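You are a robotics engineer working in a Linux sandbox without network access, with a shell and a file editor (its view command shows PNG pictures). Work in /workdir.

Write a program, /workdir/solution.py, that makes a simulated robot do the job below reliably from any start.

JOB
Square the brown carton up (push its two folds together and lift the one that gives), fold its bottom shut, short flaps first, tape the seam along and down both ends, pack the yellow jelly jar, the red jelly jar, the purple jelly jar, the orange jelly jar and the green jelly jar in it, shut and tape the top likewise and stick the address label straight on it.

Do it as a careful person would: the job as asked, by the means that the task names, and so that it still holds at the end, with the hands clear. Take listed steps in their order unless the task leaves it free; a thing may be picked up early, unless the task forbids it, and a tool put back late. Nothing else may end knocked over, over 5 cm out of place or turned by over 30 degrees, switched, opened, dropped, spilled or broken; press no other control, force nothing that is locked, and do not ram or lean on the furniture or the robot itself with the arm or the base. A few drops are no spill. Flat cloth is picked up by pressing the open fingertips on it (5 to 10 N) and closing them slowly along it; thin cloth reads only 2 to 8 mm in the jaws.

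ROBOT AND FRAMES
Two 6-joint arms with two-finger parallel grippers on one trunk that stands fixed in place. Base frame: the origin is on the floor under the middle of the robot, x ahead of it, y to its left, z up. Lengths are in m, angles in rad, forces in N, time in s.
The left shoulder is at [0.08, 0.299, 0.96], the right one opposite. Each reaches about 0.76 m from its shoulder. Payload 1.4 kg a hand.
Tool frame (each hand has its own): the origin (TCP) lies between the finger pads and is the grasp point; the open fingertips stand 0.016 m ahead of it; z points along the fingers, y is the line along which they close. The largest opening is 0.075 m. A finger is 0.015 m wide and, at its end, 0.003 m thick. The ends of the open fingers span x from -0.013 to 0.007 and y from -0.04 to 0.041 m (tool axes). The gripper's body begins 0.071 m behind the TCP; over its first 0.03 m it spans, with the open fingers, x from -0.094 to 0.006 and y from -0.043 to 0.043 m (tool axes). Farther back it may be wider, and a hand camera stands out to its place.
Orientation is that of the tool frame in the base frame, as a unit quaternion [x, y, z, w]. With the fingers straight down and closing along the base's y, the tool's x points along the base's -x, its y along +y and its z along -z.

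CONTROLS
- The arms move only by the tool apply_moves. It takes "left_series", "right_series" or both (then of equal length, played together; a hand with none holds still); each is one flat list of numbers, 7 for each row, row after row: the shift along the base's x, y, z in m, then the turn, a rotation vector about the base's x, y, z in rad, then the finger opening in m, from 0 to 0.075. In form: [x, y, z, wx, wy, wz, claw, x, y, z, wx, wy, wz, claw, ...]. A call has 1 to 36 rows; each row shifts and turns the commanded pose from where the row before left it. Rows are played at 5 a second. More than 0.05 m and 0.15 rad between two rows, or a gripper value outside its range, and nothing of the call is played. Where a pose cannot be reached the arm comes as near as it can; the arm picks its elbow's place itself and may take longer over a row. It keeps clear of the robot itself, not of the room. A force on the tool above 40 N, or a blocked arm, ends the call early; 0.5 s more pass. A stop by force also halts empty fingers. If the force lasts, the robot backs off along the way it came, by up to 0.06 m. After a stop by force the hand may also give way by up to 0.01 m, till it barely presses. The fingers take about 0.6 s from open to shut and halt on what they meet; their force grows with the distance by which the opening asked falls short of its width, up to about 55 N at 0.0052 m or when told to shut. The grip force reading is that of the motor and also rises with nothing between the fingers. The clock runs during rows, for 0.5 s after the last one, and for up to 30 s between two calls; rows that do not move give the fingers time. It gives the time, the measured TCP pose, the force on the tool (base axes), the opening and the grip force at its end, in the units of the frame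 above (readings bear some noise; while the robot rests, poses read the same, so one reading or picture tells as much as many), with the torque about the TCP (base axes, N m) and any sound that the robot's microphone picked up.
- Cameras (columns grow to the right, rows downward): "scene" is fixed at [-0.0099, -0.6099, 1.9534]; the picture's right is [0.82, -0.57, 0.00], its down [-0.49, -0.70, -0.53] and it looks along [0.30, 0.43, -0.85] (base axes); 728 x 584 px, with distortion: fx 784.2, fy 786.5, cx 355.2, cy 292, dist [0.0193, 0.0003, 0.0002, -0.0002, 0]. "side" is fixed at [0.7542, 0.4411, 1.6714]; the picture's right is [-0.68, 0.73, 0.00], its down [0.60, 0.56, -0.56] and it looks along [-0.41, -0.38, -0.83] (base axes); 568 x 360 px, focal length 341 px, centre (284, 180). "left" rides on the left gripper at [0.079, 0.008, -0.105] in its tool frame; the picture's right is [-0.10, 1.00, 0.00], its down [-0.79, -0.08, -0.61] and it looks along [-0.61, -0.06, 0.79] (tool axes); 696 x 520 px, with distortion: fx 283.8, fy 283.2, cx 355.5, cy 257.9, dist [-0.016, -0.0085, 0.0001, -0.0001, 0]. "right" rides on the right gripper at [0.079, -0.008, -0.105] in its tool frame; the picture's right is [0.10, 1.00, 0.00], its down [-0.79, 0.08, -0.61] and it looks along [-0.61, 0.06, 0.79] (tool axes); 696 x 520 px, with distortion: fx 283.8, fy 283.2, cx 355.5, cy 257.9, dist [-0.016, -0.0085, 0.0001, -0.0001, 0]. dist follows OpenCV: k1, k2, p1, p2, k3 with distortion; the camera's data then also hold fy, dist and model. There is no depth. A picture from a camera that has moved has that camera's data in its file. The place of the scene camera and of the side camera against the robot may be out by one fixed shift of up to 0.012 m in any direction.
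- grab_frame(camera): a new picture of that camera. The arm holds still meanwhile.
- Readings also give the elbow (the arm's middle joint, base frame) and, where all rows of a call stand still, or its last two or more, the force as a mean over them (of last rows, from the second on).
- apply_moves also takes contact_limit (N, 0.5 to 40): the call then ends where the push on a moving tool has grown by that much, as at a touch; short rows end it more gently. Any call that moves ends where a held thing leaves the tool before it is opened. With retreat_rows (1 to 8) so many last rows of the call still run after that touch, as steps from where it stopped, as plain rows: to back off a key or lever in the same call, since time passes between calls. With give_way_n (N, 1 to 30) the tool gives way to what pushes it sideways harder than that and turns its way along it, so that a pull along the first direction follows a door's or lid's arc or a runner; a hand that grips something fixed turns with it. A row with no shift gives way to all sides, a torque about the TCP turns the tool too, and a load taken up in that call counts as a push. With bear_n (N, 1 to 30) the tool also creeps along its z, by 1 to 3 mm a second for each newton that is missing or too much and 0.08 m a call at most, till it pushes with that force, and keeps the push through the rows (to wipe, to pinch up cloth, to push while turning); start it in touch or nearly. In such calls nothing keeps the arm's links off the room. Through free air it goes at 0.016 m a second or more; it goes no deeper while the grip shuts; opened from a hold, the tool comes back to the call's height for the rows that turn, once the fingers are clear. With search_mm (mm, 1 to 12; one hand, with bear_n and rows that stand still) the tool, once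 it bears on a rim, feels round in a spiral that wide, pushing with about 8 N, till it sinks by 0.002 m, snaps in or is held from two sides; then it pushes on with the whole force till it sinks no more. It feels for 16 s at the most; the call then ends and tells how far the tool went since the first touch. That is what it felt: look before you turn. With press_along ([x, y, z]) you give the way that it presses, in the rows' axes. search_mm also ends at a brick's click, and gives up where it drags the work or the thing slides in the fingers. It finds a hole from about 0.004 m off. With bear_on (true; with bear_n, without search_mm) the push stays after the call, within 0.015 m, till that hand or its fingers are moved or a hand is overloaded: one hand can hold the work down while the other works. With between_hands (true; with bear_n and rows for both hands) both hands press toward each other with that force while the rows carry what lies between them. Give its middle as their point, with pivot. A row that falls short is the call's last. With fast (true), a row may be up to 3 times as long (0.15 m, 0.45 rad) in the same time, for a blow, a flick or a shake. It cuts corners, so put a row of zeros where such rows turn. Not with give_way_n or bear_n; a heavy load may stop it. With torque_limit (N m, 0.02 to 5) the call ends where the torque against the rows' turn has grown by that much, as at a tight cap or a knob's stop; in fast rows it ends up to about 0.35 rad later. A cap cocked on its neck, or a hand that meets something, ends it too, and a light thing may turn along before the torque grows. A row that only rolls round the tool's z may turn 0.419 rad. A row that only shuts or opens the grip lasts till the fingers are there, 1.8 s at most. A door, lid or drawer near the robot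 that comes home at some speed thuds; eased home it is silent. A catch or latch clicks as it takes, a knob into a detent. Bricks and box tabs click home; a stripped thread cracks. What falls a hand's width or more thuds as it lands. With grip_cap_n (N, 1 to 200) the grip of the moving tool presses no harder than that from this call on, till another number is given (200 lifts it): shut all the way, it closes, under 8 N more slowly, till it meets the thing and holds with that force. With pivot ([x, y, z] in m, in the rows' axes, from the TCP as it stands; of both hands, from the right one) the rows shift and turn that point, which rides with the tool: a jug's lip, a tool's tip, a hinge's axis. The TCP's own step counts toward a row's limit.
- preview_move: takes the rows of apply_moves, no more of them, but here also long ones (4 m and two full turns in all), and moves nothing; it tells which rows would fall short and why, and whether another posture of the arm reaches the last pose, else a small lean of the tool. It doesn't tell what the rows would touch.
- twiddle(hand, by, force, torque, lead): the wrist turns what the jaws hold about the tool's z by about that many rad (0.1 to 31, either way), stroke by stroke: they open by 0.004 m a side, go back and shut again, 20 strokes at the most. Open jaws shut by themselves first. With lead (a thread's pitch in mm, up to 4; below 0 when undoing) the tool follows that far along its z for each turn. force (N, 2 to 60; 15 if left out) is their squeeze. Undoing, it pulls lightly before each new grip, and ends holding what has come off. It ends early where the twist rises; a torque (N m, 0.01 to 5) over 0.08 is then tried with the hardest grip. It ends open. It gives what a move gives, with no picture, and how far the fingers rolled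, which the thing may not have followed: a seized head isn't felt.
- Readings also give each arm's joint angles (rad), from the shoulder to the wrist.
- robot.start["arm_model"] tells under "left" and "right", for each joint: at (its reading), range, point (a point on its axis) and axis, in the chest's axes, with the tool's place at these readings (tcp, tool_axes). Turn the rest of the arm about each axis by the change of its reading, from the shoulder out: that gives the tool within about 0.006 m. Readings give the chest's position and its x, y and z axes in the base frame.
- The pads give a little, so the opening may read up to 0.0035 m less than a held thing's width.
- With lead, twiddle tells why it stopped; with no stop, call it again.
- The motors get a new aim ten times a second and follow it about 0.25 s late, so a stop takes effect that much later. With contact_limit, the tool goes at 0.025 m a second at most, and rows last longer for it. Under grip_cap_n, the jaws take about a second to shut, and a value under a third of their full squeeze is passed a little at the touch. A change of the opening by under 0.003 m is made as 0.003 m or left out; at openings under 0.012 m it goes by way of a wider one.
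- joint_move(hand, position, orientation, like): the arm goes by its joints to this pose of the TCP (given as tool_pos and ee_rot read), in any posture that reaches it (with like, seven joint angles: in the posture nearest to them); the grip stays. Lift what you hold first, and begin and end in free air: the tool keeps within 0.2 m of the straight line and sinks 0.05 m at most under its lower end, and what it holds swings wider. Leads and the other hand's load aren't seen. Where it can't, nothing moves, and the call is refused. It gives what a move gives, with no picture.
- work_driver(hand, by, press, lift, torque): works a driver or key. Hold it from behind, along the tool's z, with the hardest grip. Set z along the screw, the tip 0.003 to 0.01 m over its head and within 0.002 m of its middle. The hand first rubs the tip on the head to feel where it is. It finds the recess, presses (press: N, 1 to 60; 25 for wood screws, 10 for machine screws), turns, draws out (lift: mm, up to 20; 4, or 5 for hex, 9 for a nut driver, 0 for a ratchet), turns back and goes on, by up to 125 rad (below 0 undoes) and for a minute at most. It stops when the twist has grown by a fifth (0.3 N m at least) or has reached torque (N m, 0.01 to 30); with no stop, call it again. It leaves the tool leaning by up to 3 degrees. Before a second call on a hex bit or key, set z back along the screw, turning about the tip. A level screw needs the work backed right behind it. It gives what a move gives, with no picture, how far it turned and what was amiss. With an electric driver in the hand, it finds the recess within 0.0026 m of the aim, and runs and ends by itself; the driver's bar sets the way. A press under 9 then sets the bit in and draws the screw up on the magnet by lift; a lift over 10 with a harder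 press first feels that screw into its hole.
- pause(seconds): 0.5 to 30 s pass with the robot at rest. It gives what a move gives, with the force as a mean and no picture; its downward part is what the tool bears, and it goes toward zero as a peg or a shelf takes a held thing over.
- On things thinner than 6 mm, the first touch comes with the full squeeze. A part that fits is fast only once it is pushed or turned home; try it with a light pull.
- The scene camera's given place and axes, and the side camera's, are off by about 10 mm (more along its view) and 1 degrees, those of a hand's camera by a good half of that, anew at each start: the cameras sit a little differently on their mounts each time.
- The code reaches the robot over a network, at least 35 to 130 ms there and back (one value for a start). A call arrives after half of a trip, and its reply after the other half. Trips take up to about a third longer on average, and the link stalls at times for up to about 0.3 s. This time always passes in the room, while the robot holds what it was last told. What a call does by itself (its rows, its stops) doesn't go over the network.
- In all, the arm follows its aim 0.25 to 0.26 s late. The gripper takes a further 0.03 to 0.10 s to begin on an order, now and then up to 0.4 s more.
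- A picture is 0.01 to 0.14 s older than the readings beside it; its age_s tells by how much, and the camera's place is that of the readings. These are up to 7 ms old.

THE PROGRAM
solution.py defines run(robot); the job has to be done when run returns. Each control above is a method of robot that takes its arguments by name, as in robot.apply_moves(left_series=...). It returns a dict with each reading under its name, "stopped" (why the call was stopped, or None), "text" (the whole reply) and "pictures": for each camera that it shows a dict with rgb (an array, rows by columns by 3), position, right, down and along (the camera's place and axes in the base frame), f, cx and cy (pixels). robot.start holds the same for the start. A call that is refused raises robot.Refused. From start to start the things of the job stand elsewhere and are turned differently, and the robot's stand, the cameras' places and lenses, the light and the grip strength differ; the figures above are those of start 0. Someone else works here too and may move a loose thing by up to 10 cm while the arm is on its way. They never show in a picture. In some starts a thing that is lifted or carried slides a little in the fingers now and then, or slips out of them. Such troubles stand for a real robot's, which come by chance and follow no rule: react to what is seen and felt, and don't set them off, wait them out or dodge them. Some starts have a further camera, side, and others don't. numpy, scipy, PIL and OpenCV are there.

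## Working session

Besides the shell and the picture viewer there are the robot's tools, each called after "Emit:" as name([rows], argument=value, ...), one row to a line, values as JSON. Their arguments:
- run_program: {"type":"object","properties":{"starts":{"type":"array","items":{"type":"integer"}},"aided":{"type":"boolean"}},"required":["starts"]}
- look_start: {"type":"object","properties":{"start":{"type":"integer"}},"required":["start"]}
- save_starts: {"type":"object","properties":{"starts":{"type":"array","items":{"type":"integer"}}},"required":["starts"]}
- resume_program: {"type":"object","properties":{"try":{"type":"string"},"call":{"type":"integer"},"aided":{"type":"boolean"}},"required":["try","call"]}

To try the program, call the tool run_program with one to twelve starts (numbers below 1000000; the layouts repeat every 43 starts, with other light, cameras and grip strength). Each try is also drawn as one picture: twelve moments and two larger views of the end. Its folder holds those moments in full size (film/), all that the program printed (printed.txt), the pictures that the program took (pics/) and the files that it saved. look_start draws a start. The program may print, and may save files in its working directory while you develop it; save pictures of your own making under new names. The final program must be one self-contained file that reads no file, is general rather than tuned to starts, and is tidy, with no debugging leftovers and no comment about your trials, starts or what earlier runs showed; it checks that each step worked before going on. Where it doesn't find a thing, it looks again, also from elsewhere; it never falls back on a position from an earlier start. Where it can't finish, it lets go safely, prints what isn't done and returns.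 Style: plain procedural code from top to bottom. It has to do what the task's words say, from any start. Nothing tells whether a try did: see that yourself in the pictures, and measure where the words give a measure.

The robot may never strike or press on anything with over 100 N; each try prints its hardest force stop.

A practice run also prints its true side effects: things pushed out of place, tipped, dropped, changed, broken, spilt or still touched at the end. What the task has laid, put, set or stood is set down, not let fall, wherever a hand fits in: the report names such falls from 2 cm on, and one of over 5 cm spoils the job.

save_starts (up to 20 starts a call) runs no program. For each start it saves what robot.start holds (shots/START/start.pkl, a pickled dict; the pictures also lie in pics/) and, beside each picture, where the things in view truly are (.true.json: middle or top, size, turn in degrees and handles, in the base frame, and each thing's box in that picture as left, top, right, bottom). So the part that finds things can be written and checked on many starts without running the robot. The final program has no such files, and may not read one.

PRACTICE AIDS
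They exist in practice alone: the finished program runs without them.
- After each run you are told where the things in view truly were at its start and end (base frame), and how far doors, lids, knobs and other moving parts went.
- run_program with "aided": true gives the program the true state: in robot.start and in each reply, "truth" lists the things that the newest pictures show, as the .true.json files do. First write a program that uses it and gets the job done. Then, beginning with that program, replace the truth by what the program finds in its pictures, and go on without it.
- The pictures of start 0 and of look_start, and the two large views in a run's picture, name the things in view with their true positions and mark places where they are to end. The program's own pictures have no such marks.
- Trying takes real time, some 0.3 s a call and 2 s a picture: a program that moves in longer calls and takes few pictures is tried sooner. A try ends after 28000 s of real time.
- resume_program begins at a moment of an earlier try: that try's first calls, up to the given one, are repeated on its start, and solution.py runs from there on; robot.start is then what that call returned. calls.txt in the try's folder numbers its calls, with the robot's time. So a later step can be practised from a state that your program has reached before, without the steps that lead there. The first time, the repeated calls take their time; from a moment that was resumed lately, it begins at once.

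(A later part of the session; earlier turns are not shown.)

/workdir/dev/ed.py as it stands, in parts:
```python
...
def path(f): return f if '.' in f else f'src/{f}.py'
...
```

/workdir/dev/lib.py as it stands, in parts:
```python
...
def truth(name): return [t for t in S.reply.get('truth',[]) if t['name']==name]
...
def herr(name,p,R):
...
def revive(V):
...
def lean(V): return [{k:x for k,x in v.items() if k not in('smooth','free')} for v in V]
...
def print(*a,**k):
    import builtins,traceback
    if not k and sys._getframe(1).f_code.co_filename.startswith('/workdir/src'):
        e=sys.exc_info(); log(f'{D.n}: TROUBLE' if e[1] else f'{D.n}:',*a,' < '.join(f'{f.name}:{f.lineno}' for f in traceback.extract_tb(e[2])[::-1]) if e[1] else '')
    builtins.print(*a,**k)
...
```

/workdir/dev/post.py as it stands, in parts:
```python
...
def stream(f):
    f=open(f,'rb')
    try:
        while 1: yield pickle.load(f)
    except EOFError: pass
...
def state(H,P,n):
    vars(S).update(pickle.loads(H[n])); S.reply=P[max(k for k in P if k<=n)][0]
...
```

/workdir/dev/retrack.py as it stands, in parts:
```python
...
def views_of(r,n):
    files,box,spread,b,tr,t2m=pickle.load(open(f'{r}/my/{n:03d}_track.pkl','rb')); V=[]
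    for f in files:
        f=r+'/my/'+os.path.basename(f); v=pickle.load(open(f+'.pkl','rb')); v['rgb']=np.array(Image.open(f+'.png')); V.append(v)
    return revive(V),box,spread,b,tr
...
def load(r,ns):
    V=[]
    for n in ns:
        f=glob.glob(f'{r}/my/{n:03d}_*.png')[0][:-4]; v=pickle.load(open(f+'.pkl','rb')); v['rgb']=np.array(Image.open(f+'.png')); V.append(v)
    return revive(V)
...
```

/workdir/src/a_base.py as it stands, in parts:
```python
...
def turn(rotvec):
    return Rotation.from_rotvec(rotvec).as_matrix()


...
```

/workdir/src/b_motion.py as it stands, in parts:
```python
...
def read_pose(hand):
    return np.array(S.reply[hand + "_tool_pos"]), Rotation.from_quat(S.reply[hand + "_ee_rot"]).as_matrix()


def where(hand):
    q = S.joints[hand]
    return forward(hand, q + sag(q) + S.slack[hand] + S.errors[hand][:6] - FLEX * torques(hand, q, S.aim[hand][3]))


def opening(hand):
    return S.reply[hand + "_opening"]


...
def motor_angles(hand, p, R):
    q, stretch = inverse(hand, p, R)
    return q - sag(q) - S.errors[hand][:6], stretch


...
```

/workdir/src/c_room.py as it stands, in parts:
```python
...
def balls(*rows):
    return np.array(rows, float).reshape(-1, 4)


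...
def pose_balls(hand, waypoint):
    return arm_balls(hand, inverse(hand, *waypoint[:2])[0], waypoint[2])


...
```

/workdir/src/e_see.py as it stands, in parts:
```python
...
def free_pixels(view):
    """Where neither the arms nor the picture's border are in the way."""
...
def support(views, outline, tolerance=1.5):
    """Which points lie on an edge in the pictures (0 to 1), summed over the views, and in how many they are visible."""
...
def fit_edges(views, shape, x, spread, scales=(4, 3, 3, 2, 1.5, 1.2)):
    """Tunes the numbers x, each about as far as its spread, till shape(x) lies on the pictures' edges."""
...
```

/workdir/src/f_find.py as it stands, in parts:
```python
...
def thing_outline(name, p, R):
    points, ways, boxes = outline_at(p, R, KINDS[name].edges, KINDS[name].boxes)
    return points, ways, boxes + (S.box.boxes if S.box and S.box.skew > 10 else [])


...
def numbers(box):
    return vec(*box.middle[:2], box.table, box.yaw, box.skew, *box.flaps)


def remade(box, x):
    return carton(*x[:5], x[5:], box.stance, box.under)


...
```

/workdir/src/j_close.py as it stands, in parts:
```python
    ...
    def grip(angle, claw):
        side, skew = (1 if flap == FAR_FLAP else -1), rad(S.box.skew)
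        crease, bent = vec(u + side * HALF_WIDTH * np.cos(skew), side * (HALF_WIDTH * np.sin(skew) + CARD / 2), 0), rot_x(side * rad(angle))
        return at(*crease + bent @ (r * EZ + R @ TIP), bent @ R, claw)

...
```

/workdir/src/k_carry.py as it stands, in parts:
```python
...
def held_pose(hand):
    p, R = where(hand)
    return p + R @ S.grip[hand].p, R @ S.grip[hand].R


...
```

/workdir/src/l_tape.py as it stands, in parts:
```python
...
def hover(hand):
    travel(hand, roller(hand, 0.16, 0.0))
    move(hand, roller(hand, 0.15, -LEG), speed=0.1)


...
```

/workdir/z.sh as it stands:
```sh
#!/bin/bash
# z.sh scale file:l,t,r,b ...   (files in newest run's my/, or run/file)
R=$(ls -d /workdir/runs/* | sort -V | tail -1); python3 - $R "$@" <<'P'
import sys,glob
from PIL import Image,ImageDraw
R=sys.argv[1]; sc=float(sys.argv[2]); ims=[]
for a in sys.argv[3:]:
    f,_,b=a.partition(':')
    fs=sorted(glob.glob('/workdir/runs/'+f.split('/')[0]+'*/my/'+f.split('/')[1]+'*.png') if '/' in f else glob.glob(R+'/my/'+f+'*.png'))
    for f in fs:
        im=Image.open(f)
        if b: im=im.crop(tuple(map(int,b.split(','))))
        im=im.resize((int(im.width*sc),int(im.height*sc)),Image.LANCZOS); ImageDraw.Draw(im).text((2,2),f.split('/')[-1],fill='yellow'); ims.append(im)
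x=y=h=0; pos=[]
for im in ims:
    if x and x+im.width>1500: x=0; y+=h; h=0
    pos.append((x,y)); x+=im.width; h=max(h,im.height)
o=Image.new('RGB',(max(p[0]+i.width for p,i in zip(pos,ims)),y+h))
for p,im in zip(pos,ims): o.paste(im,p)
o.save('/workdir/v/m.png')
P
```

```bash
cd /workdir && cat > dev/flapdata.py <<'E'
"per tracking record: for each flap, the support of its free edges over the angles, with the true angle -> cache/flaps.pk"
import sys; sys.path.insert(0,'/workdir/dev')
from retrack import *
ANG=np.arange(-12,112,3)
def records(run):
    for r in sorted(glob.glob(f'/workdir/runs/{run}_*')):
        H=dict(stream(r+'/hist.pkl')); P={x[0]:x[2:] for x in stream(r+'/replies.pkl')}
        for f in sorted(glob.glob(r+'/my/*_track.pkl')):
            n=int(os.path.basename(f).split('_')[0]); b=pickle.load(open(f,'rb'))[3]
            if b.stance!=STANDING or b.skew<80 or n not in H: continue
            d={}
            for m in sorted(k for k in P if n-25<k<=n): d.update({''.join(w[0] for w in t['name'].split()[2:4]):t['now'] for t in P[m][0].get('truth',[]) if 'now' in t})
            d.update({''.join(w[0] for w in t['name'].split()[2:4]):t['now'] for t in pickle.load(open(f,'rb'))[4] if 'now' in t})
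            T=[d.get(k,np.nan) for k in (('lt','rt','bt','ft') if b.under>45 else ('lb','rb','fb','bb'))]
            yield r,H,P,n,b,np.array(T,float)
if __name__=='__main__':
    out=[]
    for i,(r,H,P,n,b,T) in enumerate(records(sys.argv[1])):
        if i%2!=int(sys.argv[2]) or np.nanmax(np.r_[T,0])<60 or np.isnan(T).any(): continue
        state(H,P,n); V=views_of(r,n)[0]; cur={}
        for k in range(4):
            if k<2 and max(T[2:])>15 or k==0: continue
            c=[]
            for a in ANG:
                B=remade(b,np.r_[numbers(b)[:5],np.where(np.arange(4)==k,a,T)]); m,A,h=B.boxes[3*k+1]
                t=np.linspace(-0.9,0.9,12)[:,None]; s=np.linspace(-0.3,0.9,5)[:,None]
                pts=np.vstack([m+A[:,1]*h[1]+t*h[0]*A[:,0]+A[:,2]*h[2]]+[m+g*h[0]*A[:,0]+s*h[1]*A[:,1]+A[:,2]*h[2] for g in (-1,1)]); ways=np.array([A[:,0]]*12+[A[:,1]]*10)
                c.append([support([v],(pts,ways,B.boxes)) for v in V])
            cur[k]=np.array(c)
        out.append((os.path.basename(r),n,P[max(k for k in P if k<=n)][1],b.under,b.flaps,T,cur))
    pickle.dump(out,open(f'/workdir/cache/flaps{sys.argv[2]}.pk','wb'))
E
export OMP_NUM_THREADS=1 OPENBLAS_NUM_THREADS=1; sed -n '113,124p' src/f_find.py; time (python3 dev/flapdata.py 125 0 & python3 dev/flapdata.py 125 1; wait)
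cat > dev/t.py <<'E'
import pickle,numpy as np
ANG=np.arange(-12,112,3); D=sum((pickle.load(open(f'/workdir/cache/flaps{i}.pk','rb')) for i in (0,1)),[])
for ks,name in (((1,),'short'),((2,),'near'),((3,),'far')):
    up=[];dn=[]
    for r,n,fn,under,fl,T,cur in D:
        for k in ks:
            if k not in cur: continue
            c=cur[k]; f,v=c[:,:,0].sum((1,2)),c[:,:,1].sum((1,2)); sc=f/(v+5); m=(ANG>=20)&(ANG<=66); best=sc[m].max(); a=ANG[m][sc[m].argmax()]
            (up if 20<T[k]<70 else dn if T[k]>80 else []).append((round(best,2),int(a-T[k]),r[9:],n,int(under)))
    for l,x in (('up',up),('down',dn)):
        print(name,l,len(x),np.percentile([y[0] for y in x],[0,5,25,50,75,95,100]).round(2),'wrong angle',sum(abs(y[1])>7 for y in x) if l=='up' else '',[(float(y[0]),)+y[2:] for y in sorted(x,reverse=l=='down')[:4]])
E
python3 dev/t.py
```

```text
def carton_outline(box):
    return *box_edges(box.boxes), box.boxes


def numbers(box):
    return vec(*box.middle[:2], box.table, box.yaw, box.skew, *box.flaps)


def remade(box, x):
    return carton(*x[:5], x[5:], box.stance, box.under)


short up 20 [0.27 0.32 0.37 0.46 0.49 0.58 0.61] wrong angle 7 [(0.27, '12', 207, 0), (0.32, '12', 218, 0), (0.33, '38', 191, 0), (0.33, '38', 241, 0)]
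short down 45 [0.11 0.13 0.18 0.25 0.3  0.36 0.41] wrong angle  [(0.41, '12', 255, 0), (0.39, '0', 149, 0), (0.36, '38', 293, 0), (0.36, '3', 219, 0)]
near up 26 [0.24 0.35 0.58 0.6  0.67 0.77 0.79] wrong angle 0 [(0.24, '38', 909, 90), (0.33, '29', 243, 0), (0.4, '29', 299, 0), (0.46, '21', 268, 0)]
near down 110 [0.01 0.15 0.21 0.27 0.34 0.44 0.55] wrong angle  [(0.55, '8', 1177, 90), (0.54, '35', 388, 0), (0.52, '8', 1127, 90), (0.48, '35', 350, 0)]
far up 92 [0.32 0.42 0.55 0.62 0.67 0.74 0.81] wrong angle 3 [(0.32, '8', 786, 90), (0.35, '35', 977, 90), (0.38, '8', 798, 90), (0.4, '1', 910, 90)]
far down 111 [0.13 0.18 0.25 0.33 0.4  0.48 0.59] wrong angle  [(0.59, '35', 439, 0), (0.53, '1', 339, 0), (0.51, '21', 385, 0), (0.49, '8', 336, 0)]
real	1m34.889s
user	2m57.854s
sys	0m2.252s
```

```bash
cd /workdir && F='s/ (fb|lb|rb|bb)90//g; s/ t90//; s/ rw8[789]//; s/ o0//g; s/ o36//'; python3 dev/post.py 125_start38 906 915 | sed -E "$F" | cut -c1-150; grep -B3 "TROUBLE a move\|TROUBLE shut and tape: a move" runs/125_start12/log.txt | grep -v "^#" | sed -E "$F" | cut -c1-130; echo; awk -F: '$1+0>=1016 && $1+0<1035' runs/125_start12/log.txt | sed -E "$F" | cut -c1-130; echo; awk -F: '$1+0>=1045 && $1+0<1080' runs/125_start38/log.txt | sed -E "$F" | cut -c1-130
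```

```text
910 fold L[-63 -5 27] e[2 0 3] r0 F[1 -1 0] R[75 -5 4] e[3 -20 -1] r6 F[-2 -1 15] | err[1 -2 4] y0.6 s-0 bt70 ft90 lt90 rt90
911 fold L[-63 -4 25] e[2 0 3] r0 F[0 0 2] | err[1 -2 4] y0.6 s-0 bt70 ft90 lt90 rt90
912 fold | err[1 -2 4] y0.6 s-0 bt70 ft90 lt90 rt90
913 fold | err[1 -2 4] y0.6 s-0 bt70 ft90 lt90 rt90
914 fold L[-64 -4 24] e[1 -3 17] r0 F[1 -6 10] R[76 -6 3] e[3 -20 -2] r6 F[-3 0 13] | err[1 -2 4] y0.6 s-0 bt70 ft90 lt90 rt90
915 fold L[-65 -5 25] e[0 -4 17] r0 F[0 0 24] | err[1 -2 4] y0.6 s-0 bt70 ft90 lt90 rt90
783: see 0.63 (0.423,0.021) t0 y-120 s92 [89 88 6 43] | err[1 -2 2] y-0.1 s-1 bt7 ft43 rt87
795: fold 3 [69.2 16.6 4.3] bt-3 ft90 lt90 rt90
808: TROUBLE shut and tape: a move was stopped (stopped in row 2 (left hand): the force on the tool passed its limit at 42 N (the 
--
851: see 0.63 (0.441,0.039) t0 y-121 s92 [82 89 14 54] | err[-1 0 2] y-0.0 s-1 bt16 ft53 rt88
862: fold 3 [72.2 15.5 4.7] bt5 ft90 lt90 rt90
875: TROUBLE shut and tape: a move was stopped (stopped in row 2 (left hand): the force on the tool passed its limit at 40 N (the 

1016: see 0.58 (0.436,0.044) t0 y-119 s92 [82 88 92 87] | err[1 -1 2] y0.2 s-0 bt90 ft89 lt90 rt90
1024: roll [-124. 2. -41.] h[2 0 -1]r[6 -3 27] err[1 -1 2] y0.2 s-0
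1025: roll [-121. -1. -34.] h[3 0 -1]r[5 -6 30] err[1 -1 2] y0.2 s-0
1026: roll [-138. 7. -25.] h[4 -1 0]r[5 -7 28] err[1 -1 2] y0.2 s-0
1033: roll [-123. -10. -46.] h[2 0 -2]r[6 -4 29] err[1 -1 2] y0.2 s-0
1034: roll [-121. -11. -39.] h[2 -1 0]r[5 -7 31] err[1 -1 2] y0.2 s-0

1045: see 0.44 (0.434,0.046) t-0 y-118 s91 [89 55 92 90] | err[3 0 4] y0.7 s-1 bt90 ft90 lt90 rt90
1052: roll [-126. 3. -40.] h[4 0 1]r[5 -3 -2] err[3 0 4] y0.7 s-1
1053: roll [-124. 0. -35.] h[3 0 2]r[5 -7 -2] err[3 0 4] y0.7 s-1 rip
1054: roll [-123. 0. -4.] h[4 -2 3]r[6 -8 -3] err[3 0 4] y0.7 s-1 rip
1055: roll [-98. 1. 31.] h[-4 0 2]r[-2 -5 -7] err[3 0 4] y0.7 s-1
1059: roll [-93. 5. 18.] h[-3 -1 2]r[-2 -5 -7] err[3 0 4] y0.7 s-1
1060: roll [-94. 7. 18.] h[-4 -1 3]r[-3 -4 -5] err[3 0 4] y0.7 s-1 rip
1061: roll [-86. 11. 19.] h[-4 -1 3]r[-3 -4 -4] err[3 0 4] y0.7 s-1
1066: roll [-50. 14. 18.] h[-3 -1 2]r[-4 -3 -6] err[3 0 4] y0.7 s-1
1067: roll [-8. 13. 19.] h[-4 0 2]r[-3 -3 -6] err[3 0 4] y0.7 s-1
1068: roll [37. 13. 18.] h[-4 -2 2]r[-3 -4 -7] err[3 0 4] y0.7 s-1 snap
1069: roll [53. -3. 27.] h[-4 -1 2]r[-3 -5 -4] err[3 0 4] y0.7 s-1
1070: roll [ 3. 1. 117.] h[-4 -2 2]r[-4 -5 -7] err[3 0 4] y0.7 s-1
1070: TROUBLE shut and tape: the tape did not stick along the seam end_strip:130 < tape_left_half:196 < shut_and_tape:102 < persis
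```

```bash
cd /workdir && cat > dev/strips.py <<'E'
"strips.py RUN: per tape strip, the roller's measured place across the seam, its true sideways error, rips"
import sys,glob,re
for r in sorted(glob.glob(f'/workdir/runs/{sys.argv[1]}_*'),key=lambda x:int(x.split('start')[1])):
    cur=[]
    for l in list(open(r+'/log.txt'))+['0: end']:
        m=re.match(r'(\d+): roll \[ *(\S+) +(\S+) +(\S+?)\](?: h\[.*?\]r\[(\S+) (\S+) (\S+)\])?(?: err\[(\S+) (\S+) (\S+)\])?(.*)',l)
        if m: cur.append(m.groups()); continue
        if cur and not l.startswith('#'):
            e=[int(c[6]) for c in cur if c[6]]; side='R' if float(cur[0][1])>0 else 'L'
            print(r.split('start')[1],cur[0][0],side,' '.join(f"{float(c[2]):.0f}"+'*'*('rip' in c[-1])+'!'*('snap' in c[-1]) for c in cur[:-2]),'| z',e[:1],e[-1:],'y',cur[1][5],cur[-3][5],'box',cur[0][8],cur[-1][8], l.split(':')[1][:28].strip() if 'TROUBLE' in l else ''); cur=[]
        if ': tape left' in l or ': tape right' in l:
            v=[float(x) for x in re.findall(r'-?\d+\.?|nan',l.split('[')[1])]
            if any(x<8 for x in v): print('   ',l.strip())
E
python3 dev/strips.py 125 | sed 's/\[//g; s/\]//g'
```

```text
0 242 R 0 -1* -1* 0 0 0* 1* 1* 1* 2* | z 1 0 y -4 -6 box -1 -1 
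0 281 L 2 2* 3* 1 4* -0 3* 5* 6* 5* | z -2 2 y -5 -1 box 1 0 
0 809 R 1 1 2 -8 -7 -7 7 7 6 -16 -15 -14 15 | z 13 13 y -4 -5 box 0 0 TROUBLE shut and tape
1 307 R 0 1* 0* 1 1 -0* 1* 2* 1* 1* | z -2 -2 y -4 -4 box 3 1 
1 348 L 2 1* 4* 1 3 -2* 1* 2* 2* 2* | z 10 14 y -4 -2 box -2 -1 
3 296 R 2 1* 3* 1 4 3* 4* 3* 5* 4* | z 1 -2 y -5 -3 box 1 1 
3 339 L 1 2* 2* 1 6 4* 6 7* 7* 6* | z -3 0 y -4 -2 box 0 0 
5 255 R -0 2* -0 -2 0 -3* -2 -1* -1* 1* | z 2 -2 y -9 -8 box 3 3 
5 291 L 1 -2* 2* -3 5 3* 9* 11* 10* 11* | z 4 4 y -5 0 box 2 2 
8 255 R 0 1* 0* 2 4 -0*! 2 3* 4* 4* | z -2 -6 y -6 -4 box 1 1 
8 294 L 4 1* 3* 1 11* 9 12 13* 14* 13* | z 3 4 y -5 -4 box 0 -1 
8 821 R -0 2 1 -8 -6 -8 6 8 6 -15 -13 -13 13 | z 0 0 y -5 -3 box -1 -1 TROUBLE shut and tape
8 928 R 0 1* -1 -2 -0 -2* 0* 1* 1* 0* | z 1 -3 y -3 -4 box -1 -1 
8 975 L 0 -3* -2 -0 2 2*! 7* 8* 7* 4* | z 9 9 y -7 -5 box -1 -1 
    1019: tape left nan nan nan nan nan nan 1. 3.
8 1062 L 4* -1* 2 3 4 1* 6* 9* 9* 7* | z -1 -1 y -5 -4 box -1 -1 
12 348 R 2 3* 0* -0 1 -1* 1 1* 1* 1* | z -3 -6 y -4 -1 box -1 -1 
12 388 L 4 2* 4* 3 9* 7 10 10* 11* 11* | z 11 13 y -8 0 box -3 -3 
12 984 R 2 4* 2 2 -0 -3* -3 -3* -4* -4* | z 17 14 y -4 -2 box -2 -2 
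12 1024 L 2 -1 7 -10 -11 -5 7 4 7 -14 -18 -12 12 | z 27 30 y -6 -6 box -1 -1 TROUBLE shut and tape
21 302 R -1 0* -1* -2 3 1* 2 3* 2* 1* | z -2 -3 y -5 -4 box 0 0 
21 342 L 2 -1* 2 3 6 2* 5* 5* 6* 5* | z 5 8 y -6 -1 box -2 -2 
29 338 R 2 2* 2* 3 2 -1* 0* 2* 1* 2* | z 4 1 y -5 -3 box -2 -1 
29 376 L 6 0* 3 3 6 4* 10* 11* 11* 10* | z -1 2 y -7 -2 box -1 -1 
    423: tape left -3. -6. -1. 15. 29. 34. nan nan
    423: tape right -3. 4. 15. 24. 32. 37. nan nan
35 357 R 2 3* 2* 1 1 -2* -0 1* 1* 2* | z -2 -5 y -2 -1 box 0 0 
35 397 L 3 -2* 3 3 4 2* 6 7* 7* 7* | z -2 0 y -7 -2 box -2 -3 
38 365 R 3 3* 0* 2 2 0* 1 2* 2* 3* | z 9 8 y -5 -2 box 0 0 
38 402 L 3 -2* 1* 1 7 5* 10* 15* 15* 14* | z 12 9 y -8 -5 box 0 -1 
    450: tape right 30. 6. 17. 27. 36. 40. nan nan
38 1009 R 0 0* -0 -1 1 -2* -1 -1* 0* -0* | z -1 -4 y -3 -3 box 0 0 
38 1052 L 3 0* 0* 1 5 7* 11 14 13 13! | z -2 -7 y -7 -4 box 0 0 TROUBLE shut and tape
60 228 R 1 -5* 2* 4 2 4* 5* 6* 5* 5* | z 2 -2 y -3 -2 box -2 -2 
60 267 L 4 2* 1* 3 6* 1* 5* 8* 9* 9* | z -4 -2 y -7 -2 box -3 -3 
```

```bash
cd /workdir && sed -n '1,111p' src/f_find.py; awk -F: '$1+0>=968 && $1+0<1020' runs/125_start12/log.txt | grep -E "roll|thing" | sed -E 's/ err.*//' | cut -c1-70 | awk 'NR<3||NR%4==0'
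```

```text
# ---------------------------------------------------------------- finding the things

TABLE_LOW, TABLE_HIGH = (0.2, -0.8), (0.8, 0.72)
# hue, its tolerance, least and most saturation, least and most brightness
COLOURS = {"yellow": (48, 9, 0.5, 1.2, 0.35, 1.2), "red": (-2, 15, 0.3, 1.2, 0.15, 1.2), "purple": (-62, 48, 0.15, 1.2, 0.08, 0.75),
           "orange": (25, 8, 0.48, 1.2, 0.4, 1.2), "green": (95, 30, 0.2, 1.2, 0.15, 1.2), "brown": (37, 20, 0.14, 0.65, 0.3, 1.2),
           "white": (0, 400, -1, 0.17, 0.55, 1.2), "dark": (0, 400, -1, 1.2, -1, 0.42)}


def colour_map(view, name):
    hue, tolerance, pale, vivid, dim, bright = COLOURS[name]
    h, s, v = cv2.split(cv2.cvtColor(view["smooth"] / 255, cv2.COLOR_RGB2HSV))
    margins = [(tolerance - abs((h - hue + 180) % 360 - 180)) / 4, (s - pale) / 0.1, (vivid - s) / 0.1, (v - dim) / 0.1, (bright - v) / 0.1]
    return np.clip(0.5 + np.min(margins, axis=0), 0, 1)


def colour_layer(views, points, name):
    """How many of the views that show each point give it that colour, as a share."""
    total, count = 0, 0.3
    for view in views:
        pixels, shown = project(view, points)
        total, count = total + shown * sample(colour_map(view, name), pixels), count + shown
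    return total / count


def edge_layer(views, points):
    """How much of an edge the views agree on at each point, from 0 to 1."""
    top = consensus(views, points)
    slope = np.linalg.norm([ndimage.gaussian_filter(top, (0.8, 0.8, 0), order=o) for o in ((1, 0, 0), (0, 1, 0))], axis=(0, 3))
    return ndimage.gaussian_filter(slope ** 2 / (slope ** 2 + 4), 0.8)


def weighted(points, total):
    return np.column_stack([points[:, :2], np.full(len(points), total / len(points))])


def patch(x0, x1, y0, y1):
    return grid((x0 + 0.001, y0 + 0.001), (x1, y1), 0, 0.002).reshape(-1, 3)


def ring(x, y, inner, outer):
    points = patch(-outer, outer, -outer, outer)
    distance = np.linalg.norm(points, axis=1)
    return points[(distance >= inner) & (distance <= outer)] + (x, y, 0)


def window(near, z):
    return grid(*((TABLE_LOW, TABLE_HIGH) if near is None else (near[:2] - 0.3, near[:2] + 0.3)), z, 0.002)


# The tape gun's frame: origin in the roller's middle, x away from the handle, y toward the roll, z along the roller.
# A jar's origin is in its foot; the label's is in its middle, with x toward the feeder's back.
GUN, LABEL, JARS = "tape gun", "address label", ("yellow", "red", "purple", "orange", "green")
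ROLL, HANDLE = vec(-0.102, 0.0596, 0), (vec(-0.226, 0.0335, 0), np.eye(3), vec(0.063, 0.009, 0.0145))
JAR_RADIUS, JAR_HEIGHT, LABEL_HALF = 0.025, 0.065, vec(0.057, 0.038, 0)


def kind(height, edges, boxes, layer, patterns, yaws, spread, nudges=()):
    """How a thing lies on the table, its edges and body, and the colours that it shows from above at the layer's height."""
    return SimpleNamespace(height=height, edges=edges, boxes=boxes, layer=layer, patterns=patterns, yaws=yaws, spread=spread, nudges=nudges)


FEEDER_RIM = np.vstack([patch(-0.025, 0.075, 0.042, 0.056), patch(-0.025, 0.075, -0.056, -0.042), patch(0.062, 0.078, -0.042, 0.042)])
KINDS = {name: kind(0, [circle(EZ * JAR_HEIGHT, 0.0234), circle(EZ * 0.0525, 0.0234)], drum(EZ * JAR_HEIGHT / 2, 0.024, JAR_HEIGHT / 2), 0.064,
                    {name: [weighted(ring(0, 0, 0, 0.023), 0.8), weighted(ring(0, 0, 0.028, 0.038), -0.55)],
                     "edge": [weighted(ring(0, 0, 0.021, 0.026), 0.6), weighted(ring(0, 0, 0, 0.016), -0.6)]}, [0], (0.005, 0.005, 0.001, 0.01))
         for name in JARS}
KINDS[GUN] = kind(0.029, [circle(ROLL + s * 0.025 * EZ, r, n) for s in (-1, 1) for r, n in ((0.053, 36), (0.0366, 24))]
                  + [circle(s * 0.025 * EZ, 0.011, 12) for s in (-1, 1)] + [box_edges([HANDLE], 3)],
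                  [HANDLE] + drum(ROLL, 0.053, 0.025) + drum(0 * EZ, 0.011, 0.025), 0.05,
                  {"red": [weighted(ring(*ROLL[:2], 0, 0.034), 0.5), weighted(ring(*ROLL[:2], 0.04, 0.05), -0.4),
                           weighted(patch(-0.28, -0.17, 0.024, 0.042), 0.5), weighted(patch(-0.28, -0.17, -0.001, 0.011), -0.2),
                           weighted(patch(-0.28, -0.17, 0.055, 0.067), -0.2)]}, np.arange(-60, 61, 2), (0.01, 0.01, 0.002, 3),
                  [(ROLL - rot_z(rad(a)) @ ROLL, a) for a in (-8, -4, 4, 8)])
KINDS[LABEL] = kind(0.075, [box_edges([(0 * EZ, np.eye(3), LABEL_HALF)])], [(vec(0.026, 0, -0.039), np.eye(3), vec(0.059, 0.06, 0.036))], 0.075,
                    {"white": [weighted(patch(-0.055, 0.055, -0.036, 0.036), 0.6), weighted(FEEDER_RIM, -0.3)], "dark": [weighted(FEEDER_RIM, 0.4)]},
                    np.arange(-70, 71, 2), (0.01, 0.01, 0.002, 3), [(0.006 * d, 0) for d in (EX, -EX, EY, -EY)])


def thing(name, p, R):
    overhang = [(0 * EZ, np.eye(3), LABEL_HALF + 0.003)] * (name == LABEL)
    return SimpleNamespace(p=p, R=R, boxes=boxes_at(p, R, KINDS[name].boxes + overhang))


def thing_outline(name, p, R):
    points, ways, boxes = outline_at(p, R, KINDS[name].edges, KINDS[name].boxes)
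    return points, ways, boxes + (S.box.boxes if S.box and S.box.skew > 10 else [])


def find_thing(views, name, last=None):
    """The thing where it stands on the table, or None; glare may hide its colour, so its last place is tried by its edges too."""
    sort, near = KINDS[name], last and last.p
    points = window(near, S.table + sort.layer)
    layers = [colour_layer(views, points, what) if what in COLOURS else edge_layer(views, points) for what in sort.patterns]
    vacant = gaps(np.dstack([points[..., :2], points[..., 2] * 0 + S.table + 0.03, points[..., 2] * 0]), thing_boxes(name)) > 0.004
    pattern = [np.vstack(rows) for rows in sort.patterns.values()]
    peaks = best_matches([layer * vacant * (points[..., 0] < BACK + 0.05) for layer in layers], points, pattern, sort.yaws, 5)
    if last:
        peaks = [*peaks, (*last.p[:2], yaw_of(last.R), 0.35)]

    def fit(p, yaw, rough):
        x, score = fit_edges(views, lambda v: thing_outline(name, v[:3], rot_z(rad(v[3]))), [*p[:2], S.table + sort.height, yaw], sort.spread)
        return score + 0.5 * (rough - 0.4), x[:3], x[3], rough

    _, p, yaw, rough = best = max((fit(peak[:2], *peak[2:]) for peak in peaks), key=lambda f: f[0])
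    score, p, yaw, _ = max([best] + [fit(p + rot_z(rad(yaw)) @ by, yaw + a, rough) for by, a in sort.nudges], key=lambda f: f[0])
    note(name, round(score, 2), round(rough, 2))
    return thing(name, p, rot_z(rad(yaw))) if score - 0.5 * max(rough - 0.4, 0) > 0.45 else None

968: thing tape gun h[0 0 1]r[2 -2 1]
984: roll [130. 2. -48.] h[-1 -1 -8]r[-1 2 17]
986: roll [130. 2. -9.] h[-1 -2 -9]r[1 0 16]
993: roll [75. -3. 14.] h[1 -2 -8]r[3 -1 16]
997: roll [15. -1. 29.] h[-1 -2 -10]r[1 -2 15]
```

```bash
cd /workdir && ./z.sh 0.72 125_start12/1014 125_start12/1015 125_start12/1016:150,60,600,520 125_start12/976 125_start12/977 125_start12/978:150,60,600,520
```

```text
(no output)
```

View /workdir/v/m.png

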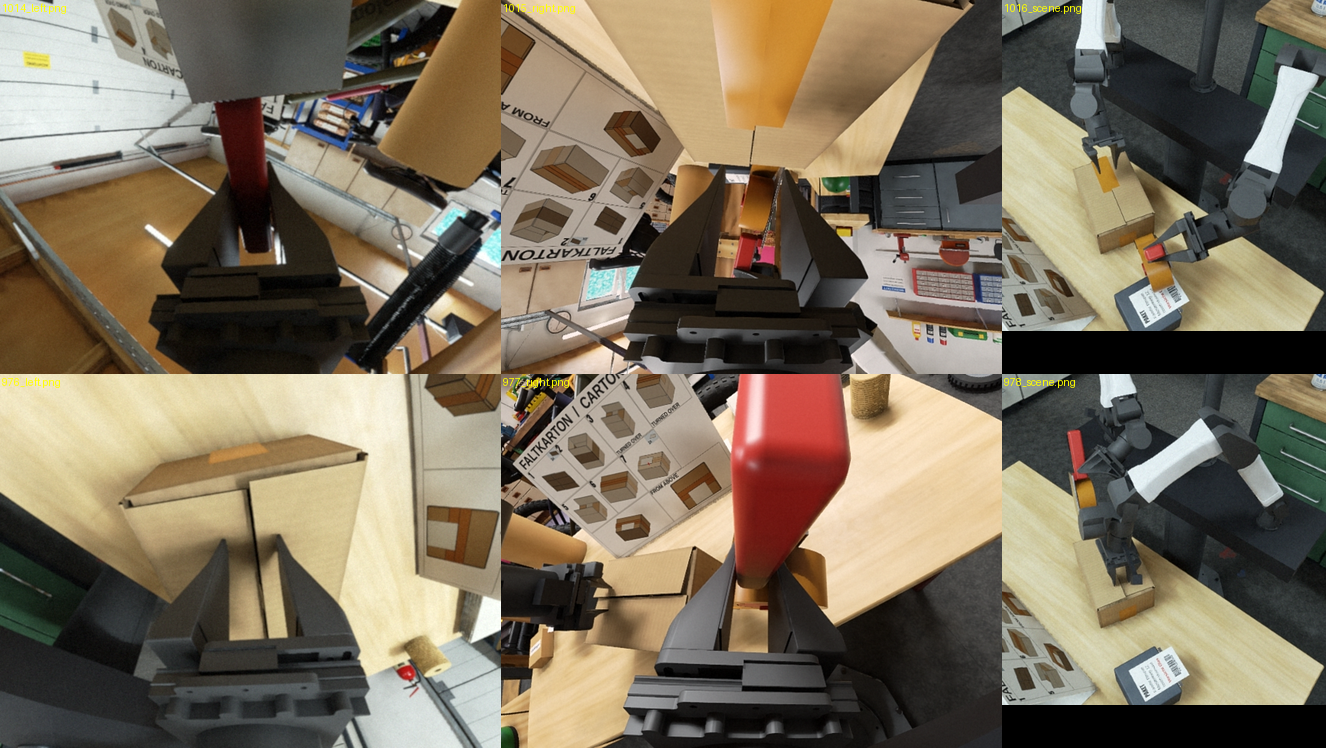

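```bash
cd /workdir && cat > dev/hover.py <<'E'
"in-hand gun fit on the hover pictures"
import sys; sys.path.insert(0,'/workdir/dev')
from retrack import *
def samples(run):
    for r in sorted(glob.glob(f'/workdir/runs/{run}_*')):
        H=dict(stream(r+'/hist.pkl')); P={x[0]:x[2:] for x in stream(r+'/replies.pkl')}
        for f in sorted(glob.glob(r+'/my/*_track.pkl')):
            n=int(os.path.basename(f).split('_')[0])
            if n not in H: continue
            state(H,P,n); hs=[h for h in HANDS if S.grip[h] and S.grip[h].name==GUN]
            if not hs: continue
            h=hs[0]; V,_,_,b,tr=views_of(r,n); S.reply['truth']=tr; t=truth('red tape gun')
            if not t or 'handles' not in t[0]: continue
            keep=S.held[h]; S.held[h]=balls()
            for v in V: v['arms']=np.vstack([pose_balls(k,(*where(k),opening(k))) for k in HANDS if k!=v['hand']]); v['free']=free_pixels(v)
            yield os.path.basename(r)[9:],n,h,V,dict(vars(S))
if __name__=='__main__':
    pickle.dump([(a,n,h,lean(V),s) for a,n,h,V,s in samples(sys.argv[1])],open('/workdir/cache/hover.pk','wb'))
E
python3 dev/hover.py 125; cat > dev/t.py <<'E'
from retrack import *
import re
D=pickle.load(open('/workdir/cache/hover.pk','rb'))
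def err(p,R): return np.array([int(x) for x in re.findall(r'-?\d+',herr(GUN,p,R))][3:])
res={}
for a,n,h,V,s in D:
    vars(S).update(s); V=revive(V); p,R=held_pose(h); pivot=where(h)[0]
    def slid(x):
        Q=turn(R[:,1]*rad(x[0])); return pivot+Q@(p-pivot)+R@x[1:],Q@R
    row=[err(p,R)]
    for cams in ((SCENE,),(SCENE,OTHER[h]),(SCENE,h),CAMERAS):
        W=[v for v in V if v['hand'] in cams]
        fits=[fit_edges(W,lambda x:thing_outline(GUN,*slid(x)),[a0,0,0,0],[3,0.004,0.002,0.002]) for a0 in (-9,-6,-3,0,3,6,9)]
        x,sc=max(fits,key=lambda f:f[1]-0.0003*f[0][0]**2); row.append(np.r_[err(*slid(x)),round(sc*100)])
    res.setdefault(h,[]).append(row); 
for h,rows in res.items():
    for k in range(5): print(h[0],k,'z',' '.join(str(r[k][2]) for r in rows),'| x rms',np.sqrt(np.mean([r[k][0]**2 for r in rows])).round(1),'y',np.mean([r[k][1] for r in rows]).round(1),'score',(min(r[k][3] for r in rows),max(r[k][3] for r in rows)) if k else '')
E
cd dev; time python3 t.py
```

```text
r 0 z 1 12 -2 -1 14 0 3 0 -5 -4 8 1 -1 -2 1 1 11 | x rms 3.4 y -1.6 score 
r 1 z -1 2 -2 0 0 4 0 -2 -1 1 -1 3 -1 -1 2 2 2 | x rms 2.6 y -1.2 score (np.int64(58), np.int64(77))
r 2 z -1 2 -2 0 0 4 0 -2 -2 1 -1 3 -1 -1 2 2 0 | x rms 2.6 y -1.2 score (np.int64(58), np.int64(76))
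r 3 z 2 3 -3 0 1 3 0 -1 -1 0 0 7 8 2 9 8 3 | x rms 2.8 y -1.3 score (np.int64(52), np.int64(68))
r 4 z 2 3 -3 0 1 3 0 -1 -1 0 0 7 8 2 9 8 3 | x rms 2.9 y -1.4 score (np.int64(50), np.int64(69))
l 0 z -2 12 29 13 4 -1 -2 -1 -3 11 4 -2 -1 3 10 | x rms 4.4 y -2.1 score 
l 1 z -3 -16 -1 -1 -2 1 -1 0 -1 8 18 -6 0 -1 -13 | x rms 3.3 y -1.7 score (np.int64(25), np.int64(75))
l 2 z 1 3 0 1 0 3 0 -2 -4 -1 1 0 -2 -1 -4 | x rms 3.4 y -1.9 score (np.int64(53), np.int64(75))
l 3 z 2 -5 0 0 -3 3 -2 0 -1 9 20 -5 1 -30 1 | x rms 3.9 y -1.3 score (np.int64(16), np.int64(60))
l 4 z 1 4 1 2 -1 2 2 -3 -4 -2 -1 -1 -2 -1 -3 | x rms 3.9 y -1.1 score (np.int64(35), np.int64(63))
real	1m3.708s
user	1m1.904s
sys	0m0.797s
```

```bash
cd /workdir && F='s/ (fb|lb|rb|bb)90//g; s/shut and tape: //; s/ < (persist).*//; s/ t-?0 / /; s/ rw8[789]//'; awk -F: '$1+0>=395 && $1+0<450' runs/125_start29/log.txt | grep -v "roll\|tape gun" | sed -E "$F" | cut -c1-170 | head -12; grep -n "room\|place" runs/125_start29/log.txt | head -4; echo; awk -F: '$1+0>=300 && $1+0<400' runs/125_start60/log.txt | sed -E "$F" | cut -c1-150 | head -12; echo;  grep -v "^/" runs/125_start19/log.txt | sed -E "$F" | cut -c1-150 | head -48 | grep -v "^[0-9]*: \(green\|purple\|red\|yellow\|down\|thing\)"
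```

```text
412: down [-0.3 0.7 -1.3] [-0.8 0. -0.2] h[1 1 1]r[1 1 -8]
423: see 0.64 (0.391,-0.008) y-112 s87 [91 90 90 89] | err[0 -1 2] y0.1 s-0 t90
423: tape left [-3. -6. -1. 15. 29. 34. nan nan]
423: tape right [-3. 4. 15. 24. 32. 37. nan nan]
423: TROUBLE the tape does not cover the seam shut_and_tape:110
433: see 0.62 (0.391,-0.008) y-112 s87 [90 90 91 90] | err[0 -1 2] y0.0 s-0 t90
441: fold 3 [72. 17. 7.4]
446: see 0.43 (0.385,-0.011) y-112 s87 [90 90 97 95] | err[-1 -1 3] y-0.2 s-0 t88
26:127: place 0.4416273664021818 0.03550680207918646 -113
101:529: TROUBLE shut and tape: a flap was missed pinch_flap:100 < hold_far_flap:112 < draw_into_place:123 < fold_shut:78 < shut_and_tape:96 < persist:46
107:578: TROUBLE shut and tape: a flap was missed pinch_flap:100 < hold_far_flap:112 < draw_into_place:123 < fold_shut:78 < shut_and_tape:96 < persist:46

303: down [-3.5 0.7 -1.2] [ 3. -1. 0.7] h[7 -2 0]r[ 7 -6 -11]
314: see 0.70 (0.423,0.022) y-119 s88 [90 90 84 90] | err[0 -1 0] y0.3 s-0 t90
314: tape left [nan nan nan nan nan nan nan nan]
314: tape right [nan nan nan nan nan nan nan nan]
314: STEP 3 turning the carton over 586 1703
320: see 0.61 (0.422,0.022) y-119 s88 [90 90 84 90] | err[0 -2 0] y0.2 s-0 t90
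336: see 0.26 (0.369,0.010) t1 y-97 s90 [0 0 0 0] | err[27 30 -85] y18.0 s-2 t90
339: see 0.28 (0.367,0.006) t2 y-97 s90 [0 0 0 0] | err[31 30 -84] y17.4 s-2 t90
339: see 0.44 (0.403,-0.008) y-116 s90 [0 0 0 0] | err[ 2 1 -73] y-0.7 s2 t90
339: see 0.58 (0.403,-0.009) y-115 s90 [90 90 90 90] | err[3 1 0] y-0.5 s2 t90
340: STEP 4 packing the yellow jar 658 1853
345: yellow 0.66 0.47

0: STEP 0 finding the things 0 0
116: survey 0.68 0.91 0.95 0.96 1.04 0.94 1.0 0.45 0.48 [ 2 0 0 2 0 -3] [ 1 0 0 -2 2 -2]
116: TROUBLE survey: not found: orange survey:46 < survey:111
126: see 0.63 (0.391,-0.079) t4 y-89 s2 [0 0 0 0] | rw2
166: survey 0.71 0.77 [ 2 0 0 2 0 -1] [ 1 0 0 -2 2 -2]
166: t2m resid [2. 2. 3. 6. 4. 2.]
166: STEP 1 squaring the carton up 265 949
166: park red left 0 [0.47 0.41 0.739] 1
187: park yellow left 0 [0.37 0.41 0.739] 0.9594670895804877
#196 [324] take_jar L[0.458 0.137 0.899] e[0 0 0] r0 F[0 0 -1] o0 g40 STOP stopped in row 5 (left hand): the held thing left the tool; the commanded p
196: TROUBLE square carton: a move was stopped (stopped in row 5 (left hand): the held thing left the tool; the commanded pose is now the measured one
209: see 0.73 (0.392,-0.081) t-2 y-89 s2 [0 0 0 0] | err[0 2 2] y-0.7 s-0 rw2
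209: park yellow left 0 [0.37 0.41 0.739] 1
229: slide [ 0. 0. -10.] 1.0
235: see 0.67 (0.394,-0.081) t-3 y-89 s2 [0 0 0 0] | err[0 0 0] y-0.5 s-0 rw2
245: see 0.68 (0.412,-0.081) t-3 y-101 s2 [0 0 0 0] | err[-2 0 1] y-1.0 s0 rw2
245: slide [0. 0. 0.] 1.3
251: see 0.71 (0.412,-0.084) t-3 y-100 s2 [0 0 0 0] | err[2 1 1] y-0.4 s-0 rw2
257: lip 13.641293892662997 [-70. 87. 5.7]
262: see 0.71 (0.414,-0.086) t1 y-100 s2 [0 0 0 0] | err[2 1 1] y-0.5 s-0 rw2
270: fold [ -63.8 -112.6 95. ] [-0.4 -4.6 0.5] rw39
271: fold [-63. 49.1 144.2] [-3. -2.3 0.2] rw107
279: see 0.71 (0.435,-0.062) t-1 y-102 s42 [ 0 1 0 -2] | err[0 -1 0] y-0.1 s-0 rw42
279: see 0.29 (0.433,-0.078) t2 y-100 s2 [3 1 0 0] | err[16 -46 0] y1.3 s-40 rw42
284: see 0.69 (0.436,-0.062) y-102 s42 [ 1 2 1 -3] | err[-1 -1 -1] y-0.2 s-1 t0 rw42
284: place 0.4686042768294811 0.06269126937939261 -118
298: see 0.36 (0.455,0.075) y-119 s34 [-5 2 0 -5] | err[-27 30 1] y-4.5 s-31 t90 bt-6 rw65
301: see 0.44 (0.419,0.059) y-104 s48 [ 1 -6 4 4] | err[7 6 1] y9.7 s-16 t90 bb-2 bt-6 rw64
301: see 0.22 (0.420,0.169) t-1 y-113 s29 [-1 4 10 4] | err[-29 -17 -84] y0.2 s-35 t90 bb-2 bt-6 rw64
301: STEP 2 shutting and taping the bottom 503 1421
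301: draw
311: see 0.31 (0.471,0.045) y-116 s48 [4 1 7 5] | err[-20 -19 0] y17.1 s-31 t89 bb3 rw80
314: see 0.47 (0.500,0.032) y-133 s60 [-3 5 17 -1] | err[-24 6 0] y0.5 s-20 t89 bb3 rw80
314: see 0.23 (0.462,0.133) t-1 y-141 s45 [12 19 -7 1] | err[-48 4 -29] y-7.8 s-35 t89 bb3 rw80
314: draw
324: see 0.38 (0.454,0.037) y-112 s58 [ 1 -5 13 8] | err[-11 -35 2] y15.2 s-15 t83 bb3 rw73
327: see 0.52 (0.478,0.022) y-126 s73 [ 5 -4 -1 21] | err[-4 -8 2] y1.9 s-0 t83 bb3 rw73
327: see 0.22 (0.448,0.136) t-1 y-143 s59 [-2 1 0 7] | err[-38 16 -13] y-15.1 s-15 t83 bb3 rw73
```

```bash
cd /workdir && grep "no free way" runs/125_start29/log.txt | cut -c1-200; grep -B2 "no free way" runs/125_start29/log.txt | head -3 | cut -c1-130; python3 dev/post.py 125_start60 320 331 | sed -E 's/ (fb|lb|rb|bb)90//g; s/ rw8.//; s/ y-?[0-9.]+ s-?[0-9]+//' | cut -c1-170; ls runs/125_start29/my | grep png | awk -F_ '$1>412 && $1<424' | tr '\n' ' '; ./z.sh 0.6 125_start29/417 125_start29/421 125_start29/422 125_start29/423:150,60,600,520
```

```text
270: TROUBLE shut and tape: no free way for the right arm route:91 < travel:99 < hover:134 < tape_right_half:176 < shut_and_tape:97 < persist:46
474: TROUBLE shut and tape: no free way for the right arm route:91 < travel:99 < hover:134 < tape_right_half:176 < shut_and_tape:97 < persist:46
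264: tape gun 0.83 0.72
264: thing tape gun h[0 -2 0]r[0 -1 0]
270: TROUBLE shut and tape: no free way for the right arm route:91 < travel:99 < hover:134 < tape_right_half:176 < shut_and_tape:9
321 together L[-140 2 -58] e[-4 2 3] r0 F[-1 2 -2] o36 R[241 -71 -37] e[104 -71 25] r67 F[2 -2 -1] o0 | err[0 -2 0] t90
322 settle L[-135 0 -64] e[1 0 -2] r1 F[1 -1 -1] o36 R[239 -72 -27] e[103 -72 34] r65 F[-1 1 0] o0 | err[0 -2 0] t90
323 settle L[-136 0 -61] e[1 0 0] r0 F[-1 1 0] o36 | err[0 -2 0] t90
324 settle | err[0 -2 0] t90
325 settle | err[0 -2 0] t90
326 settle | err[0 -2 0] t90
327 together L[-93 -10 -62] e[23 -10 -1] r5 F[-1 0 0] o36 R[195 -94 -10] e[79 -94 52] r68 F[2 -1 -1] o0 | err[-27 0 0] t90
328 together L[-85 -18 16] e[-1 25 115] r59 F[0 0 -2] o36 R[193 -55 67] e[73 -124 166] r48 F[2 -5 -1] o0 | err[-34 3 0] t90
329 together L[60 241 181] e[20 -26 21] r56 F[0 -1 0] o36 R[-98 -39 230] e[-137 7 70] r46 F[0 0 0] o0 | err[48 29 -97] t90
330 travel L[-58 299 252] e[42 -86 -3] r41 F[-1 0 -1] o75 | err[48 29 -97] t90
418_left.png 421_left.png 422_right.png 423_scene.png 
```

```bash
cd /workdir && grep -h "^#" runs/125_start60/log.txt | head -5 | cut -c1-330; echo; for d in runs/125_*; do echo -n "$(basename $d | cut -c10-): "; grep "^#" $d/log.txt | grep -v STOP | sed -E 's/^#([0-9]+) \[[0-9]+\] ([a-z_]+).*(left hand out|right hand out|leant).*/\1\2:\3/' | cut -c1-40 | tr '\n' ' ' | cut -c1-200; echo; done; python3 - <<'E'
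import sys; sys.path.insert(0,'/workdir/dev')
from post import *
for s,ns in ((60,range(313,323)),):
    r=f'/workdir/runs/125_start{s}'; H=dict(stream(r+'/hist.pkl')); P={x[0]:x[2:] for x in stream(r+'/replies.pkl')}
    for n in ns:
        if n not in P: continue
        state(H,P,n); print(n,P[n][1],np.degrees(S.joints[RIGHT]).round(),np.degrees(motor_angles(RIGHT,*S.aim[RIGHT][:2])[0]).round(),S.adrift,(read_pose(RIGHT)[0]-S.command[RIGHT][0]).round(3))
E
```

```text
#316 [599] travel R[0.239 -0.181 0.915] e[-93 -62 36] r66 F[2 -1 2] o75 g0 right hand out of reach,:row 6 (row 6: the arm would meet the robot's body; short by 0.009 m and 0.105 rad)
#322 [606] settle L[0.481 0.156 0.846] e[-1 -1 -2] r1 F[-1 -1 -1] o36 g0 R[0.241 -0.162 0.894] e[-99 -61 44] r65 F[1 0 0] o0 g43 right hand out of reach,:row 1 (row 1: the arm would meet the robot's body; short by 0.004 m and 0.017 rad)
#328 [617] together L[0.441 0.119 0.931] e[15 -8 111] r59 F[0 0 -2] o36 g0 R[0.286 -0.132 0.985] e[-141 -5 165] r48 F[-5 1 -1] o0 g43 right hand out of reach,:row 14 (row 14: joint 4 at its end (1 is at the shoulder); short by 0.006 m and 0.07 rad)
#329 [618] together L[0.439 0.143 0.921] e[13 -24 18] r56 F[0 -1 0] o36 g0 R[0.292 -0.16 0.971] e[-135 7 69] r46 F[0 0 0] o0 g43 right hand out of reach,:row 4 (row 4: joint 4 at its end (1 is at the shoulder); short by 0.005 m and 0.0 rad)
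#330 [622] travel L[0.329 0.201 0.993] e[49 -79 -8] r41 F[-1 0 -1] o75 g0 left hand out of reach, :row 14 (row 14: joint 4 at its end (1 is at the shoulder); short by 0.011 m and 0.122 rad)

0: 
1: 
12: 
19: 
21: 753travel:right hand out 

29: 
3: 
35: 583take_jar:right hand out 584settle:right hand out 585settle:right hand out 669take_jar:right hand out 670settle:right hand out 964pinch_flap:leant 965settle:leant 966settle:leant 967settle:leant 968

38: 
5: 734travel:right hand out 

60: 316travel:right hand out 322settle:right hand out 328together:right hand out 329together:right hand out 330travel:left hand out 

8: 
315 travel [ -0. -19. 116.  72.  13. -38.] [ -0. -19. 115.  73.  14. -38.] set() [ 0.    -0.001 -0.002]
316 travel [ 14. -20. 138.  48.  25.  -9.] [ 47.  12. 173. -76. -38.  20.] {'right'} [-0.111 -0.057  0.051]
321 together [ 18. -14. 142.  38.  25.  -4.] [ 49.  27. 168. -86. -40.  21.] {'right'} [-0.116 -0.058  0.048]
322 settle [ 17. -17. 143.  38.  27.  -5.] [ 49.  27. 168. -86. -40.  21.] {'right'} [-0.111 -0.056  0.043]
```

```bash
cd /workdir && ./z.sh 0.6 125_start29/418 125_start29/421 125_start29/422 125_start29/423:150,60,600,520
```

```text
(no output)
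```

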